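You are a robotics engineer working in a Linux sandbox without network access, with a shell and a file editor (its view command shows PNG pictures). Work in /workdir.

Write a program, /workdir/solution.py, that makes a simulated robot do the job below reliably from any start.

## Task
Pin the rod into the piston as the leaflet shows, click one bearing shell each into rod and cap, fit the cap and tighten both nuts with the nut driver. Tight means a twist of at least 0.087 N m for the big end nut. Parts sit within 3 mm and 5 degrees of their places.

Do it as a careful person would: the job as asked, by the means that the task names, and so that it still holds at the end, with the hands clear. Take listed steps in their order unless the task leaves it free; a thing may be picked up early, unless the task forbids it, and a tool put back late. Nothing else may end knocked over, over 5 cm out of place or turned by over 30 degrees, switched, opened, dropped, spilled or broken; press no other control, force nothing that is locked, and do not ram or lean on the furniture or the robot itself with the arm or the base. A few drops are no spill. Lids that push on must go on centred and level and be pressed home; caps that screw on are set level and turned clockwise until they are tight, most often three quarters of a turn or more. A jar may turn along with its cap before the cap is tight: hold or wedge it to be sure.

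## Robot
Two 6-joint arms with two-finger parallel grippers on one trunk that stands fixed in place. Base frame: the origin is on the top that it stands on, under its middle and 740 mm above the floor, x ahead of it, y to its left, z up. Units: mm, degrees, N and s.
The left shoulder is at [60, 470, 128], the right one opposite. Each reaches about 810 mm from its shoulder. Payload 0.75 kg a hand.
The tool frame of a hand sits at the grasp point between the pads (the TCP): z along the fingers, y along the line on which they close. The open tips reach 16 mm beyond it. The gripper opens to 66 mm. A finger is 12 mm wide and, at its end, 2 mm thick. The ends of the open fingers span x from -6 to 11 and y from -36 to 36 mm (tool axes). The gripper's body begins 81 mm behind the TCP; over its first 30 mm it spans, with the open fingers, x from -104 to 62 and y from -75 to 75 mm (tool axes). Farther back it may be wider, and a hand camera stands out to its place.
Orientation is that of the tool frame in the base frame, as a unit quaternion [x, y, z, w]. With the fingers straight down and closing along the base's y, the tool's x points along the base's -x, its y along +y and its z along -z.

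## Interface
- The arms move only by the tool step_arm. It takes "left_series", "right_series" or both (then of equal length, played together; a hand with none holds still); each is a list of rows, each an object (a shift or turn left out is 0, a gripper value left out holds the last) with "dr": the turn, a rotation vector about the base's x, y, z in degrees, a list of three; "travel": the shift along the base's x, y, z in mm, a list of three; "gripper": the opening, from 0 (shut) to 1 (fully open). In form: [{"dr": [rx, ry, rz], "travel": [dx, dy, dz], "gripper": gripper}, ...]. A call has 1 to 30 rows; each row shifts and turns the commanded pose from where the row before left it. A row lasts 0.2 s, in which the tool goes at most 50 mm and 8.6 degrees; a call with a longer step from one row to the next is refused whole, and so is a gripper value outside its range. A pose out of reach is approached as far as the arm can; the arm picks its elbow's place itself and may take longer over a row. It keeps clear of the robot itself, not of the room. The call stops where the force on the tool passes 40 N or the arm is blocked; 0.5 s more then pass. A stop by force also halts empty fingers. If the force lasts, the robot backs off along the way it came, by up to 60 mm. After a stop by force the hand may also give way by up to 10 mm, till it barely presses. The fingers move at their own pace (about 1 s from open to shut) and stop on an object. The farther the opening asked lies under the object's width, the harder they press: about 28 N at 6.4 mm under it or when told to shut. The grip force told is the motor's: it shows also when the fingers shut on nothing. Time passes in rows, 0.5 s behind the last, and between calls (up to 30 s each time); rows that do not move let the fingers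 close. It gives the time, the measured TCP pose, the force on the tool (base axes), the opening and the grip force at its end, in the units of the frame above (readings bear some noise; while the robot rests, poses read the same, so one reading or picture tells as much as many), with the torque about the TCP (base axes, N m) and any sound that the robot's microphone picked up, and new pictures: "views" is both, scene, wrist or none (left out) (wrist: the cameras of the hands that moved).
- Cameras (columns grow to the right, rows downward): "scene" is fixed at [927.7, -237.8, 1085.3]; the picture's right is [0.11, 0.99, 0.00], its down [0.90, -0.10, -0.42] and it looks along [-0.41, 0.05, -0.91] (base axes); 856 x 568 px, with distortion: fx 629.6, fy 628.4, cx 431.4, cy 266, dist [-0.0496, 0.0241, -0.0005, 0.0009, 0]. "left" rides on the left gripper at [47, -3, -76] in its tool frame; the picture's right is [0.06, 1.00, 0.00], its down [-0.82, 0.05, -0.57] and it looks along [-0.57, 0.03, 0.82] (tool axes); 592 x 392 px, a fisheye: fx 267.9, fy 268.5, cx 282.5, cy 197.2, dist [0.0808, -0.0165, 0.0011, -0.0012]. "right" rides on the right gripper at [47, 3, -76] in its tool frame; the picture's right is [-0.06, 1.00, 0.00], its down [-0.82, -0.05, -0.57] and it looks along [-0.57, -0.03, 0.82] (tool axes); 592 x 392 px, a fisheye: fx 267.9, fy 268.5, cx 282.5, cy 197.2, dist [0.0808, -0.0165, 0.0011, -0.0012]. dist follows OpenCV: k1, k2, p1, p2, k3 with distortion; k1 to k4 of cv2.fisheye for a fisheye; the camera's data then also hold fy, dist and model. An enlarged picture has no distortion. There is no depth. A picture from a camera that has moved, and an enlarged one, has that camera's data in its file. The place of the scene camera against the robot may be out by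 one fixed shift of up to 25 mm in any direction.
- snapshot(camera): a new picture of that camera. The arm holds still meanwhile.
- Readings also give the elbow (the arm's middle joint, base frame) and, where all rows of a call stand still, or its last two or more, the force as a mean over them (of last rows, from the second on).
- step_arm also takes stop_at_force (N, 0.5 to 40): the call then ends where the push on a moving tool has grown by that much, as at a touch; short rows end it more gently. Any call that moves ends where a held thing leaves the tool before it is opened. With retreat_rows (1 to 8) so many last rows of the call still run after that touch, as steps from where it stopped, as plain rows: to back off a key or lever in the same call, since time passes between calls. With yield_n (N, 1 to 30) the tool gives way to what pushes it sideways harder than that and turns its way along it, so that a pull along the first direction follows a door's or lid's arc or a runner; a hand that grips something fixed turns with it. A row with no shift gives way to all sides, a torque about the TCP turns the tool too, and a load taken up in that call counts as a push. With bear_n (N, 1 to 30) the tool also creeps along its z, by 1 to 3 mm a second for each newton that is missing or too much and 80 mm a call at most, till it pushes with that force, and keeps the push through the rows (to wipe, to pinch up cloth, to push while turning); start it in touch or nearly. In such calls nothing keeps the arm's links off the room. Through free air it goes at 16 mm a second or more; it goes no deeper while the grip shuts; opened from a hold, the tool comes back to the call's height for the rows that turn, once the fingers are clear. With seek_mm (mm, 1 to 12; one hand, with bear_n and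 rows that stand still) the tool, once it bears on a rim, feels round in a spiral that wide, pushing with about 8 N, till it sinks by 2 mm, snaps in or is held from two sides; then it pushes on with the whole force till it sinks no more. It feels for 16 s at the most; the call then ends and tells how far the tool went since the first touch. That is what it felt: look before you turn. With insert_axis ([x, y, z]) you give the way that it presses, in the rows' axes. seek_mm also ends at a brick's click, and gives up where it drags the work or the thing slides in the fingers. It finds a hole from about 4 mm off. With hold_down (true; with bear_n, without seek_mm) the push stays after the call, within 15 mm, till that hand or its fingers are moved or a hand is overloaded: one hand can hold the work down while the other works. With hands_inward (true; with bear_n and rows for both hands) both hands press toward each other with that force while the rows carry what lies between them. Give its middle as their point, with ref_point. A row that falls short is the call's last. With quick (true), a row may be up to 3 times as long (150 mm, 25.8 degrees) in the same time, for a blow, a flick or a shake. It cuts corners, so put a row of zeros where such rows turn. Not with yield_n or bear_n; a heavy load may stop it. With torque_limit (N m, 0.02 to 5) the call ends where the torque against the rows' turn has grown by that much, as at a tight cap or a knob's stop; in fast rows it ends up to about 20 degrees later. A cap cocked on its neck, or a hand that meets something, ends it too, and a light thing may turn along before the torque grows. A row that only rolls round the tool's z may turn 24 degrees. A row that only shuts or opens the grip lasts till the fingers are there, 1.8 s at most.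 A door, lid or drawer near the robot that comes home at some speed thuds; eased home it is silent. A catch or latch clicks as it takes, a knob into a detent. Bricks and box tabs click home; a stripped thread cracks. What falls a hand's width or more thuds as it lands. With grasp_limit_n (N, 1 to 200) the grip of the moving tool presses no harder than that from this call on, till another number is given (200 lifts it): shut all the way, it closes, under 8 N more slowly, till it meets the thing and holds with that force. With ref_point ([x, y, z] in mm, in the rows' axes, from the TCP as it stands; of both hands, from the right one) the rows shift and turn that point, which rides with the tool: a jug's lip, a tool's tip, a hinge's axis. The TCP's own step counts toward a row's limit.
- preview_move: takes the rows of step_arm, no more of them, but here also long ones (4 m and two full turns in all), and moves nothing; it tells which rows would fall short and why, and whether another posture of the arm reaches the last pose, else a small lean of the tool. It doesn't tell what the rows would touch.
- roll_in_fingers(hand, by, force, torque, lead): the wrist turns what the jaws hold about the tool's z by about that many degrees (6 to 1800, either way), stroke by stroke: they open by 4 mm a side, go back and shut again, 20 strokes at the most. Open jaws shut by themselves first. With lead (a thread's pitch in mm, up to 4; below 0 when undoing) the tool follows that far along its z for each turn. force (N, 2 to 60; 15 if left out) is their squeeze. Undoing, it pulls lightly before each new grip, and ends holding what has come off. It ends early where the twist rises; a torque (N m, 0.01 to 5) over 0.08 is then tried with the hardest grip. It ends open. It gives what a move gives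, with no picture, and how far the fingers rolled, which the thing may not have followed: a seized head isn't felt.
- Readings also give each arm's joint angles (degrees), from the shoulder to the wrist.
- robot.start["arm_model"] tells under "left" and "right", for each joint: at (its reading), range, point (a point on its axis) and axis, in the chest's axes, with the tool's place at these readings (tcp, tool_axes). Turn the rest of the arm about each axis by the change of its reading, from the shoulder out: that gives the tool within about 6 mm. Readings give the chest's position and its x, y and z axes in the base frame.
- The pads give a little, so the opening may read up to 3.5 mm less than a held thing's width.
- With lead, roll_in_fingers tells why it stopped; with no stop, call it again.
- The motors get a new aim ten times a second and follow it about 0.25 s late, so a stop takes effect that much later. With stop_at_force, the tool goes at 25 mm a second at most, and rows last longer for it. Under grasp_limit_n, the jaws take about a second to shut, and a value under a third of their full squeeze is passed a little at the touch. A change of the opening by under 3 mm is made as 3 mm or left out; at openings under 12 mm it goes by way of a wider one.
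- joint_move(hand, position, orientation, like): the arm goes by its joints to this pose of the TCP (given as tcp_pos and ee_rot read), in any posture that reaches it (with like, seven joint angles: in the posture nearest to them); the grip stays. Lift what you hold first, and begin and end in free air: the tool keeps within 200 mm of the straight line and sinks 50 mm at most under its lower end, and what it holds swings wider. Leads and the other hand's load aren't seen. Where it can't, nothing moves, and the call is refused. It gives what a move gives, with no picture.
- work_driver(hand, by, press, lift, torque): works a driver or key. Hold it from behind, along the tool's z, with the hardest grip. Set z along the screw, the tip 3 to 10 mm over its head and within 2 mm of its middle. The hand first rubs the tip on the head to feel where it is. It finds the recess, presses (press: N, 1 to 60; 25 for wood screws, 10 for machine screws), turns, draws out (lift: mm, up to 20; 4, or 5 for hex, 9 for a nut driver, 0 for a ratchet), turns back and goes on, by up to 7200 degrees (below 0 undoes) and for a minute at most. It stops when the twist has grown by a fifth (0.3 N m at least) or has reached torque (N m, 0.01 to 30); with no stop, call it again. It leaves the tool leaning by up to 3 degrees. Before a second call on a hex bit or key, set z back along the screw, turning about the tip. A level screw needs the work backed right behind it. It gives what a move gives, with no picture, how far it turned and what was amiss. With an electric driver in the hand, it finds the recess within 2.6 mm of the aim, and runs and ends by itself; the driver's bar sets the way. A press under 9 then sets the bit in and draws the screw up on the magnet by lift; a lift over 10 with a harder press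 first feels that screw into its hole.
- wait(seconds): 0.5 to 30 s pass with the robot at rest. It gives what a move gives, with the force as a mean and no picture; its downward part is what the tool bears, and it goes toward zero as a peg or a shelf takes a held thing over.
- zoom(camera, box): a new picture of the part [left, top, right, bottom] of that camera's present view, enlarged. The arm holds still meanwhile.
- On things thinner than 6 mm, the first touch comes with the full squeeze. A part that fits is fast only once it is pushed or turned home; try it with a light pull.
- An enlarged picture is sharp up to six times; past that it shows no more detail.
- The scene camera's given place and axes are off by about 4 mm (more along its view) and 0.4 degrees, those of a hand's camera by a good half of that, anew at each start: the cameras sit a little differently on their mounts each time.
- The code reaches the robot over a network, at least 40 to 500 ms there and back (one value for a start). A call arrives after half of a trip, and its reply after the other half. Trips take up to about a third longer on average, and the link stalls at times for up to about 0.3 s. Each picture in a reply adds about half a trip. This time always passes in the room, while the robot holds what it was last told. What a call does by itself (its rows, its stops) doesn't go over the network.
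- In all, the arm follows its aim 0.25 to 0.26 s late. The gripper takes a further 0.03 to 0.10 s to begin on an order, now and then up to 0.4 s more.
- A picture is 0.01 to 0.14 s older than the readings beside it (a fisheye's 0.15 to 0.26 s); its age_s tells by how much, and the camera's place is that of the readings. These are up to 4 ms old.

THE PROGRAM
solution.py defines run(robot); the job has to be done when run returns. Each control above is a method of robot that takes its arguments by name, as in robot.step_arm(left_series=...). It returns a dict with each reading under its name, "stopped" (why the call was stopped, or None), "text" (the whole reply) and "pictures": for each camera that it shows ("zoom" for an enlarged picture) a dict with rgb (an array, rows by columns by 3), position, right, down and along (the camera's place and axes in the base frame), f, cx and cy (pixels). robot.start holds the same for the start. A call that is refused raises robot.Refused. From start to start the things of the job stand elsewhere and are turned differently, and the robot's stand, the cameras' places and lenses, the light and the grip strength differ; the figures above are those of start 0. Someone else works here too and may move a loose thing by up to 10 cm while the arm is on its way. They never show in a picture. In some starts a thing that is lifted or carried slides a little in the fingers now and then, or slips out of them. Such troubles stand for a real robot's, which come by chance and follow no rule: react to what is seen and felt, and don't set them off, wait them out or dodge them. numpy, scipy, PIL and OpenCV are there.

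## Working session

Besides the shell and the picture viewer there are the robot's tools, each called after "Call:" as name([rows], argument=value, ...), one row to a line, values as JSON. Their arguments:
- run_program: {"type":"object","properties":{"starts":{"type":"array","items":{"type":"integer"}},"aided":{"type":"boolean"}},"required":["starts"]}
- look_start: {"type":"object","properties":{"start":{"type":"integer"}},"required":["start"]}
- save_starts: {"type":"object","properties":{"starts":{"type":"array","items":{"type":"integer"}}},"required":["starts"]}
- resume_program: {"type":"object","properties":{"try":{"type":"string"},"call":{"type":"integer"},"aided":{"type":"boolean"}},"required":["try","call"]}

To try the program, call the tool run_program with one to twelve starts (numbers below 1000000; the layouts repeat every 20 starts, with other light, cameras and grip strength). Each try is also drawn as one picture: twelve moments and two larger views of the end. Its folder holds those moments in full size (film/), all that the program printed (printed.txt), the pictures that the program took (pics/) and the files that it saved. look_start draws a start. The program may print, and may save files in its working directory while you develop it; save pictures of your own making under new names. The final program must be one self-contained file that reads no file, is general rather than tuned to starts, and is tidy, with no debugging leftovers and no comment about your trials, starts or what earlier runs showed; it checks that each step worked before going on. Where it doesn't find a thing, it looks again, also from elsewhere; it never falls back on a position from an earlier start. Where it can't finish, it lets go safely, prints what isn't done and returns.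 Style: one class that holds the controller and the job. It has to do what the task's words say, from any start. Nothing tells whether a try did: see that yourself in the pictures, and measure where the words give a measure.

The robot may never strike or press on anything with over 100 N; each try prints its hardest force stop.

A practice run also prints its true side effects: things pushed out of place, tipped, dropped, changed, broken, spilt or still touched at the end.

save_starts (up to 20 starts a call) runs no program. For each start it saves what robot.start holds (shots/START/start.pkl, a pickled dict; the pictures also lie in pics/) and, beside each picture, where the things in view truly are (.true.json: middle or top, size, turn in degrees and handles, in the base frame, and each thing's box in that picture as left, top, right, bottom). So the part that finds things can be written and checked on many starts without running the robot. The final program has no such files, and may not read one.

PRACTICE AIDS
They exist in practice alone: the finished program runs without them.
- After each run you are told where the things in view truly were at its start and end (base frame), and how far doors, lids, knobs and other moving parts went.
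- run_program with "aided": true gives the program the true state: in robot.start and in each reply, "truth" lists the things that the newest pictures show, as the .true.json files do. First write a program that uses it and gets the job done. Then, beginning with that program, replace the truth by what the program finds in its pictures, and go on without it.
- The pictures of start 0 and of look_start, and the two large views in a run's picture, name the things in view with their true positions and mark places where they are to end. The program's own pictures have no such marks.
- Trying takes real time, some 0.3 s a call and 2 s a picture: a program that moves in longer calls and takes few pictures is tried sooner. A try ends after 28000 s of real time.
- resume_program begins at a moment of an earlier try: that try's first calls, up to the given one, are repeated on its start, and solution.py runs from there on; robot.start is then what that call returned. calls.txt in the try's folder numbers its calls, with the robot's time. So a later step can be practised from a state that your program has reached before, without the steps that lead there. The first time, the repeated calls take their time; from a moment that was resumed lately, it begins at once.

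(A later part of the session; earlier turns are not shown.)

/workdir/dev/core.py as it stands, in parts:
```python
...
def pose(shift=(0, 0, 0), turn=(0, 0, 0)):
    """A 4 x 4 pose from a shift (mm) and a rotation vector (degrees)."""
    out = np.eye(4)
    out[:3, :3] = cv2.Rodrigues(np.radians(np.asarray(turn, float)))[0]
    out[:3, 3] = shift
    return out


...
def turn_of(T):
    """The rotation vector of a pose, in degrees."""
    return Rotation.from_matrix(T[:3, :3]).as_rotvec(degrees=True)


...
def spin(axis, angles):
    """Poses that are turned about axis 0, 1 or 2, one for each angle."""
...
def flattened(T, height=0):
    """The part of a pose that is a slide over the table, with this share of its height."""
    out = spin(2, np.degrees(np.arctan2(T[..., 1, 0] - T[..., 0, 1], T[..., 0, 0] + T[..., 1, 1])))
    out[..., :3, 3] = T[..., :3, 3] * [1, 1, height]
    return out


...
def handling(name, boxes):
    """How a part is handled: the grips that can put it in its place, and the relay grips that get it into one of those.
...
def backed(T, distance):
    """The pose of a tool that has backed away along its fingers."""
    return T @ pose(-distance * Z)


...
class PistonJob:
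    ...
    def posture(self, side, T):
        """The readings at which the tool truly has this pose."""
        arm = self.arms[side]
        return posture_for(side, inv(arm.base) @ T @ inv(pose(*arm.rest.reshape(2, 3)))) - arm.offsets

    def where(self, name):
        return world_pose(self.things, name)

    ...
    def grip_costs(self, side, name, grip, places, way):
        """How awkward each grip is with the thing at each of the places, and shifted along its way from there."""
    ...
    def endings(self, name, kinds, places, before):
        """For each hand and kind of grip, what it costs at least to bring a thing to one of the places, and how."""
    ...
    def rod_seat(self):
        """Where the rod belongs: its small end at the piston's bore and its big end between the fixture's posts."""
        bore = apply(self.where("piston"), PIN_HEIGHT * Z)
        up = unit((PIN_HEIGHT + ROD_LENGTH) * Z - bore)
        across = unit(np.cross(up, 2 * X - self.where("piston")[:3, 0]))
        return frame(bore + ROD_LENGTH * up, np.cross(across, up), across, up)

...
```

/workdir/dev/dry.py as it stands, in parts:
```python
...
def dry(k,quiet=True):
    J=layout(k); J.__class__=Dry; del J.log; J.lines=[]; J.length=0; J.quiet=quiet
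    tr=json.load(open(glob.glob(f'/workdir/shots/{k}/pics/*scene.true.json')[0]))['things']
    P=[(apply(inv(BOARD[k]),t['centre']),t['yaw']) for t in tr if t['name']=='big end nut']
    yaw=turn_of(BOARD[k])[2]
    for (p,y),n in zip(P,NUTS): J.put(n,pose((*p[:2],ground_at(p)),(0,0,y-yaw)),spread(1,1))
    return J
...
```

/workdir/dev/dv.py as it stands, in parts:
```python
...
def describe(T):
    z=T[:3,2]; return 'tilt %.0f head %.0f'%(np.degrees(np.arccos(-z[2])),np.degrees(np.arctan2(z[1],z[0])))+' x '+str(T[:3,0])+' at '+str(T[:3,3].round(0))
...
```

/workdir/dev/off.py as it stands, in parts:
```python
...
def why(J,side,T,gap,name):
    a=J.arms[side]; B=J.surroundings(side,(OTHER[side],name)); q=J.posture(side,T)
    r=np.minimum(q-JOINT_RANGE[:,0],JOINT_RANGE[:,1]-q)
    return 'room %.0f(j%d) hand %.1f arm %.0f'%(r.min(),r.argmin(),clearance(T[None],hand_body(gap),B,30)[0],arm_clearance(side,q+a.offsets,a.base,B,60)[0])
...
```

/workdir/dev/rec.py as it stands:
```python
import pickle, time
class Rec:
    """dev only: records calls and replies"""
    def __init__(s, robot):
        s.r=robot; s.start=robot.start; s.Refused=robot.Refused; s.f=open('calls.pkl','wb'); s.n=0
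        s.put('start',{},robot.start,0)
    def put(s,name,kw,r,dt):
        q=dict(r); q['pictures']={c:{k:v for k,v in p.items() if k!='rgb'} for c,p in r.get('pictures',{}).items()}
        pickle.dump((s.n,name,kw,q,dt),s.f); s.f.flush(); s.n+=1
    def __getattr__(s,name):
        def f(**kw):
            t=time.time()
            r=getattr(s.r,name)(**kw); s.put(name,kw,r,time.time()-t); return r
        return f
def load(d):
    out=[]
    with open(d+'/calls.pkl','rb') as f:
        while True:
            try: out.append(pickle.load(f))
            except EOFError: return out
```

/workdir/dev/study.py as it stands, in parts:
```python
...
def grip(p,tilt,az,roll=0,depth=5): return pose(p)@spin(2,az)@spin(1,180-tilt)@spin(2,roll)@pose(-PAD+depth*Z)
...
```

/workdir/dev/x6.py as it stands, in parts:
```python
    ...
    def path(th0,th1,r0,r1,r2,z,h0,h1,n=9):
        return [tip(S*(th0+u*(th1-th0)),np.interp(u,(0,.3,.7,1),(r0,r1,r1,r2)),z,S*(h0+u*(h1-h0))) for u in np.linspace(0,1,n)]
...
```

```bash
cd /workdir/dev; cat > /tmp/p5.py <<'E'
import sys; sys.path.insert(0,'/workdir/dev')
from dry import *
for k in map(int,sys.argv[1].split(',')):
    J=dry(k); print('LAYOUT',k,J.where('leaflet')[:3,3],turn_of(flattened(J.where('leaflet')))[2].round(),'board',BOARD[k][:2,3]); J.things['piston'].pose=spin(2,180)
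    P=J.rod_seat()@HALVES; how=J.handling['rod']
    E=J.endings('rod',itertools.product(SIDES,how.final),P,[42*Z])
    for e in E:
        for i in np.argsort(e.costs)[:3:2]: T=P[e.best[i]]@e.grip.poses[i]; print(' place',e.side,'%.1f'%e.costs[i],describe(T),e.postures[i].round(),why(J,e.side,T,30,'rod'),'| back',why(J,e.side,backed(T,40),30,'rod'),'| up',why(J,e.side,pose(42*Z)@T,22,'rod'))
    for g in how.final+how.relays:
        c=J.grip_costs('right','rod',g,[J.where('rod')],[42*Z])[0]
        for i in np.argsort(c)[:1]: T=J.where('rod')@g.poses[i]; print(' take',g.width,'%.1f'%c[i],describe(T),J.posture('right',T).round(),why(J,'right',T,30,'rod'),'| back',why(J,'right',backed(T,40),30,'rod'),'| up',why(J,'right',pose(42*Z)@T,22,'rod'))
E
python /tmp/p5.py 0,1,3,5,7,10,11,13,17 | sed 's/x \[[^]]* \([-0-9. ]*\)\] at/xz \1 at/g; s/  */ /g'
```

```text
LAYOUT 0 [-218.09 -63.81 0.97] 0.0 board [555. 30.]
 place left 0.9 tilt 60 head -0 xz 0.87 at [-13. 0. 100.] [-55. 45. 64. 66. 51. 89.] room 19(j1) hand 5.2 arm 21 | back room 25(j1) hand 20.6 arm 13 | up room 22(j1) hand 4.0 arm 30
 place left 1.1 tilt 55 head -0 xz 0.82 at [-13. 0. 101.] [-54. 45. 61. 58. 52. 97.] room 19(j1) hand 3.3 arm 28 | back room 25(j1) hand 17.7 arm 23 | up room 21(j1) hand 3.4 arm 36
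 place right 55.2 tilt 70 head -0 xz 0.94 at [-13. 0. 104.] [ 60. 58. 44. -74. 58. -88.] room 6(j1) hand 3.3 arm -11 | back room 12(j1) hand 10.6 arm -12 | up room 7(j2) hand 5.9 arm -12
 place right 56.4 tilt 65 head -0 xz 0.91 at [-13. 0. 99.] [ 59. 59. 41. -66. 58. -94.] room 5(j1) hand 6.8 arm -12 | back room 12(j1) hand 14.2 arm -11 | up room 3(j2) hand 3.5 arm -12
 take 21.5 109.4 tilt 70 head 0 xz -0.94 at [ -81. -160. 96.] [ 56. 27. 106. -98. 52. 129.] room 37(j1) hand -2.4 arm -11 | back room 39(j5) hand -10.8 arm -11 | up room 40(j4) hand 4.2 arm -9
 take 20 0.0 tilt 25 head 90 xz 0.42 at [ -70. -168. 128.] [ 30. 29. 72. 23. 68. 114.] room 35(j1) hand 4.0 arm 52 | back room 36(j2) hand 20.5 arm 50 | up room 32(j2) hand 30.0 arm 48
LAYOUT 1 [-204.77 113.2 1.04] -2.0 board [555. 30.]
 place left 37.8 tilt 55 head -0 xz 0.82 at [-13. 0. 101.] [-54. 45. 61. 58. 52. 97.] room 19(j1) hand 3.3 arm -10 | back room 25(j1) hand 17.7 arm 2 | up room 21(j1) hand 3.4 arm -8
 place left 38.9 tilt 65 head -0 xz 0.91 at [-13. 0. 106.] [-56. 45. 67. 75. 51. 82.] room 19(j1) hand 4.9 arm -10 | back room 25(j1) hand 9.1 arm -8 | up room 22(j1) hand 5.0 arm -1
 place right 7.2 tilt 65 head -0 xz 0.91 at [-13. 0. 106.] [ 59. 58. 40. -66. 58. -95.] room 6(j1) hand 4.9 arm 13 | back room 13(j1) hand 9.1 arm 3 | up room 2(j2) hand 5.0 arm 27
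 place right 9.4 tilt 65 head -0 xz -0.91 at [-10. 0. 105.] [ 59. 59. 39. -66. 58. 84.] room 5(j1) hand 3.3 arm 14 | back room 12(j1) hand 22.6 arm 5 | up room 1(j2) hand 3.7 arm 28
 take 21.5 19.6 tilt 80 head 0 xz -0.98 at [ -82. -160. 101.] [ 58. 30. 108. -108. 61. 140.] room 28(j5) hand -0.2 arm 12 | back room 28(j5) hand 18.4 arm 21 | up room 35(j5) hand 4.3 arm 27
 take 20 0.0 tilt 25 head 90 xz 0.42 at [ -70. -168. 128.] [ 30. 29. 72. 23. 68. 114.] room 35(j1) hand 4.0 arm 52 | back room 36(j2) hand 20.5 arm 50 | up room 32(j2) hand 30.0 arm 48
LAYOUT 3 [-240.73 -59.43 1.09] -13.0 board [555. 30.]
 place left 29.2 tilt 55 head -0 xz 0.82 at [-13. 0. 101.] [-54. 45. 61. 58. 52. 97.] room 19(j1) hand 3.3 arm -7 | back room 25(j1) hand 17.7 arm 1 | up room 21(j1) hand 3.4 arm -0
 place left 31.5 tilt 50 head -0 xz 0.77 at [-12. 0. 102.] [-53. 46. 57. 49. 54. 105.] room 18(j1) hand -0.0 arm -1 | back room 24(j1) hand 15.3 arm 4 | up room 19(j2) hand 3.3 arm 5
 place right 13.5 tilt 65 head -0 xz 0.91 at [-13. 0. 106.] [ 59. 58. 40. -66. 58. -95.] room 6(j1) hand 4.9 arm 3 | back room 13(j1) hand 20.0 arm 7 | up room 2(j2) hand 5.0 arm 7
 place right 15.3 tilt 70 head -0 xz 0.94 at [-13. 0. 111.] [ 60. 58. 43. -73. 58. -89.] room 6(j1) hand 2.1 arm 2 | back room 13(j1) hand 16.2 arm 4 | up room 7(j2) hand 6.8 arm 7
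 take 21.5 48.0 tilt 65 head 0 xz -0.91 at [ -80. -160. 97.] [ 56. 25. 105. -90. 48. 122.] room 36(j4) hand -2.4 arm 37 | back room 40(j4) hand 15.3 arm 14 | up room 37(j4) hand 4.3 arm 59
 take 20 0.0 tilt 25 head 90 xz 0.42 at [ -70. -168. 128.] [ 30. 29. 72. 23. 68. 114.] room 35(j1) hand 4.0 arm 52 | back room 36(j2) hand 20.5 arm 50 | up room 32(j2) hand 30.0 arm 48
LAYOUT 5 [-205.27 68.56 0.98] 3.0 board [505. -20.]
 place left 45.8 tilt 55 head -0 xz 0.82 at [-13. 0. 101.] [-61. 49. 53. 56. 60. 96.] room 15(j1) hand 3.3 arm -9 | back room 20(j1) hand 17.7 arm -11 | up room 16(j2) hand 3.4 arm -6
 place left 47.2 tilt 60 head -0 xz 0.87 at [-13. 0. 100.] [-62. 49. 57. 64. 58. 89.] room 15(j1) hand 5.2 arm -12 | back room 20(j1) hand 7.5 arm -7 | up room 18(j1) hand 4.0 arm -9
 place right 1.0 tilt 55 head -0 xz 0.82 at [-13. 0. 101.] [ 59. 41. 69. -60. 54. -90.] room 23(j1) hand 3.3 arm 30 | back room 28(j1) hand 17.7 arm 21 | up room 26(j1) hand 3.4 arm 38
 place right 1.1 tilt 60 head -0 xz 0.87 at [-13. 0. 100.] [ 60. 41. 72. -69. 54. -83.] room 23(j1) hand 5.2 arm 22 | back room 28(j1) hand 7.5 arm 12 | up room 26(j1) hand 4.0 arm 31
 take 21.5 121.2 tilt 60 head 0 xz -0.87 at [ -80. -160. 91.] [ 56. 15. 120. -89. 46. 125.] room 34(j4) hand -4.2 arm -4 | back room 38(j4) hand -9.8 arm -7 | up room 35(j4) hand 3.8 arm 12
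 take 20 0.0 tilt 15 head 90 xz 0.26 at [ -70. -166. 129.] [ 32. 18. 86. 14. 69. 118.] room 43(j4) hand 8.8 arm 49 | back room 37(j4) hand 25.6 arm 47 | up room 36(j4) hand 30.0 arm 46
LAYOUT 7 [-215.37 84.56 1.04] 2.0 board [555. 30.]
 place left 28.2 tilt 55 head -0 xz 0.82 at [-13. 0. 101.] [-54. 45. 61. 58. 52. 97.] room 19(j1) hand 3.3 arm -7 | back room 25(j1) hand 17.7 arm 7 | up room 21(j1) hand 3.4 arm -4
 place left 29.0 tilt 60 head -0 xz 0.87 at [-13. 0. 107.] [-55. 44. 64. 66. 51. 90.] room 20(j1) hand 1.9 arm -7 | back room 25(j1) hand 18.5 arm 7 | up room 22(j1) hand 5.0 arm -3
 place right 18.5 tilt 65 head -0 xz 0.91 at [-13. 0. 106.] [ 59. 58. 40. -66. 58. -95.] room 6(j1) hand 4.9 arm 4 | back room 13(j1) hand 12.1 arm -6 | up room 2(j2) hand 5.0 arm 14
 place right 20.1 tilt 65 head -0 xz -0.91 at [-10. 0. 105.] [ 59. 59. 39. -66. 58. 84.] room 5(j1) hand 3.3 arm 5 | back room 12(j1) hand 22.6 arm -5 | up room 1(j2) hand 3.7 arm 14
 take 21.5 99.3 tilt 65 head 0 xz -0.91 at [ -80. -160. 97.] [ 56. 25. 105. -90. 48. 122.] room 36(j4) hand -2.4 arm 7 | back room 40(j4) hand -3.9 arm -5 | up room 37(j4) hand 4.3 arm 18
 take 20 0.0 tilt 25 head 90 xz 0.42 at [ -70. -168. 128.] [ 30. 29. 72. 23. 68. 114.] room 35(j1) hand 4.0 arm 52 | back room 36(j2) hand 20.5 arm 50 | up room 32(j2) hand 30.0 arm 48
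LAYOUT 10 [-207.94 -14.79 1.06] 1.0 board [555. -70.]
 place left 126.2 tilt 50 head 180 xz 0.77 at [ 12. -0. 116.] [-39. 71. 11. -41. 132. -58.] room -22(j2) hand -3.7 arm 14 | back room -22(j4) hand 15.1 arm 11 | up room -22(j4) hand 7.0 arm 8
 place left 136.5 tilt 55 head 180 xz -0.82 at [ 9. -0. 120.] [-39. 72. 11. -46. 135. 119.] room -23(j4) hand -4.0 arm 8 | back room -24(j4) hand 16.4 arm 5 | up room -25(j4) hand 7.4 arm 2
 place right 2.0 tilt 55 head -0 xz 0.82 at [-13. 0. 101.] [ 51. 38. 73. -62. 47. -92.] room 26(j1) hand 3.3 arm 12 | back room 31(j1) hand 17.7 arm 18 | up room 29(j1) hand 3.4 arm 23
 place right 4.7 tilt 60 head -0 xz 0.87 at [-13. 0. 107.] [ 52. 38. 76. -71. 47. -84.] room 26(j1) hand 1.9 arm 10 | back room 32(j1) hand 17.2 arm 11 | up room 29(j1) hand 5.0 arm 24
 take 21.5 105.2 tilt 65 head 0 xz -0.91 at [ -80. -160. 90.] [ 46. 16. 123. -107. 43. 136.] room 31(j4) hand -3.4 arm -11 | back room 34(j4) hand -13.1 arm -12 | up room 29(j4) hand 3.3 arm -8
 take 20 0.0 tilt 15 head 90 xz 0.26 at [ -70. -166. 129.] [ 23. 22. 80. 14. 73. 110.] room 39(j4) hand 8.8 arm 56 | back room 33(j4) hand 25.6 arm 55 | up room 32(j4) hand 30.0 arm 54
LAYOUT 11 [-246.45 -44.43 1.18] -0.0 board [505. -70.]
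 place left 18.7 tilt 80 head -0 xz -0.98 at [-12. 0. 116.] [-66. 63. 38. 84. 65. -98.] room 1(j1) hand 4.2 arm 16 | back room 6(j1) hand 24.2 arm 3 | up room 2(j2) hand 6.9 arm 28
 place left 56.4 tilt 80 head -0 xz -0.98 at [-12. 0. 109.] [-66. 64. 38. 84. 65. -99.] room 0(j1) hand 8.1 arm 14 | back room 6(j1) hand 27.9 arm 0 | up room 3(j2) hand 6.7 arm 26
 place right 0.0 tilt 65 head -0 xz 0.91 at [-13. 0. 106.] [ 58. 33. 88. -82. 51. -69.] room 31(j1) hand 4.9 arm 25 | back room 35(j1) hand 20.7 arm 39 | up room 34(j1) hand 5.0 arm 37
 place right 0.0 tilt 70 head -0 xz 0.94 at [-13. 0. 104.] [ 59. 35. 89. -89. 53. -62.] room 29(j1) hand 3.3 arm 21 | back room 34(j1) hand 17.6 arm 34 | up room 34(j1) hand 5.9 arm 34
 take 21.5 54.1 tilt 65 head 0 xz -0.91 at [ -80. -160. 97.] [ 53. 10. 130. -102. 47. 137.] room 31(j5) hand -2.4 arm 22 | back room 31(j2) hand 13.6 arm -2 | up room 34(j4) hand 4.3 arm 35
 take 20 0.0 tilt 5 head 90 xz 0.09 at [ -70. -164. 130.] [ 30. 16. 87. 4. 74. 119.] room 38(j4) hand 12.9 arm 48 | back room 31(j4) hand 30.0 arm 46 | up room 30(j4) hand 30.0 arm 46
LAYOUT 13 [-244.23 2.57 1.2 ] -1.0 board [555. 30.]
 place left 13.1 tilt 55 head -0 xz 0.82 at [-13. 0. 101.] [-54. 45. 61. 58. 52. 97.] room 19(j1) hand 3.3 arm 2 | back room 25(j1) hand 17.7 arm 7 | up room 21(j1) hand 3.4 arm 5
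 place left 16.0 tilt 60 head -0 xz 0.87 at [-13. 0. 107.] [-55. 44. 64. 66. 51. 90.] room 20(j1) hand 1.9 arm -0 | back room 25(j1) hand 18.5 arm 10 | up room 22(j1) hand 5.0 arm 3
 place right 18.4 tilt 65 head -0 xz 0.91 at [-13. 0. 106.] [ 59. 58. 40. -66. 58. -95.] room 6(j1) hand 4.9 arm 0 | back room 13(j1) hand 20.7 arm 3 | up room 2(j2) hand 5.0 arm 4
 place right 20.7 tilt 65 head -0 xz 0.91 at [-13. 0. 99.] [ 59. 59. 41. -66. 58. -94.] room 5(j1) hand 6.8 arm -1 | back room 12(j1) hand 23.7 arm 2 | up room 3(j2) hand 3.5 arm 4
 take 21.5 54.7 tilt 65 head 0 xz -0.91 at [ -80. -160. 97.] [ 56. 25. 105. -90. 48. 122.] room 36(j4) hand -2.4 arm 18 | back room 40(j4) hand 12.6 arm -2 | up room 37(j4) hand 4.3 arm 33
 take 20 0.0 tilt 25 head 90 xz 0.42 at [ -70. -168. 128.] [ 30. 29. 72. 23. 68. 114.] room 35(j1) hand 4.0 arm 52 | back room 36(j2) hand 20.5 arm 50 | up room 32(j2) hand 30.0 arm 48
LAYOUT 17 [-235.52 81.67 1. ] 10.0 board [555. 30.]
 place left 1.2 tilt 55 head -0 xz 0.82 at [-13. 0. 101.] [-54. 45. 61. 58. 52. 97.] room 19(j1) hand 3.3 arm 18 | back room 25(j1) hand 17.7 arm 15 | up room 21(j1) hand 3.4 arm 21
 place left 1.3 tilt 60 head -0 xz 0.87 at [-13. 0. 100.] [-55. 45. 64. 66. 51. 89.] room 19(j1) hand 5.2 arm 16 | back room 25(j1) hand 20.6 arm 12 | up room 22(j1) hand 4.0 arm 19
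 place right 40.5 tilt 65 head -0 xz 0.91 at [-13. 0. 106.] [ 59. 58. 40. -66. 58. -95.] room 6(j1) hand 4.9 arm -8 | back room 13(j1) hand 16.0 arm -11 | up room 2(j2) hand 5.0 arm -1
 place right 41.3 tilt 65 head -0 xz -0.91 at [-10. 0. 105.] [ 59. 59. 39. -66. 58. 84.] room 5(j1) hand 3.3 arm -7 | back room 12(j1) hand 22.6 arm -9 | up room 1(j2) hand 3.7 arm -1
 take 21.5 121.2 tilt 60 head 0 xz -0.87 at [ -80. -160. 91.] [ 55. 25. 103. -83. 45. 115.] room 33(j4) hand -4.2 arm -3 | back room 37(j4) hand -13.0 arm -11 | up room 34(j4) hand 3.8 arm 16
 take 20 0.0 tilt 25 head 90 xz 0.42 at [ -70. -168. 128.] [ 30. 29. 72. 23. 68. 114.] room 35(j1) hand 4.0 arm 52 | back room 36(j2) hand 20.5 arm 50 | up room 32(j2) hand 30.0 arm 48
```

```bash
cd /workdir; wc -l src/*.py dev/dv.py dev/dry.py dev/off.py
```

```text
   283 src/a_geometry.py
   204 src/b_models.py
   186 src/c_fit.py
   213 src/d_arm.py
   721 src/e_job.py
   283 src/f_steps.py
   437 src/g_leaflet.py
    97 dev/dv.py
    59 dev/dry.py
    40 dev/off.py
  2523 total
```

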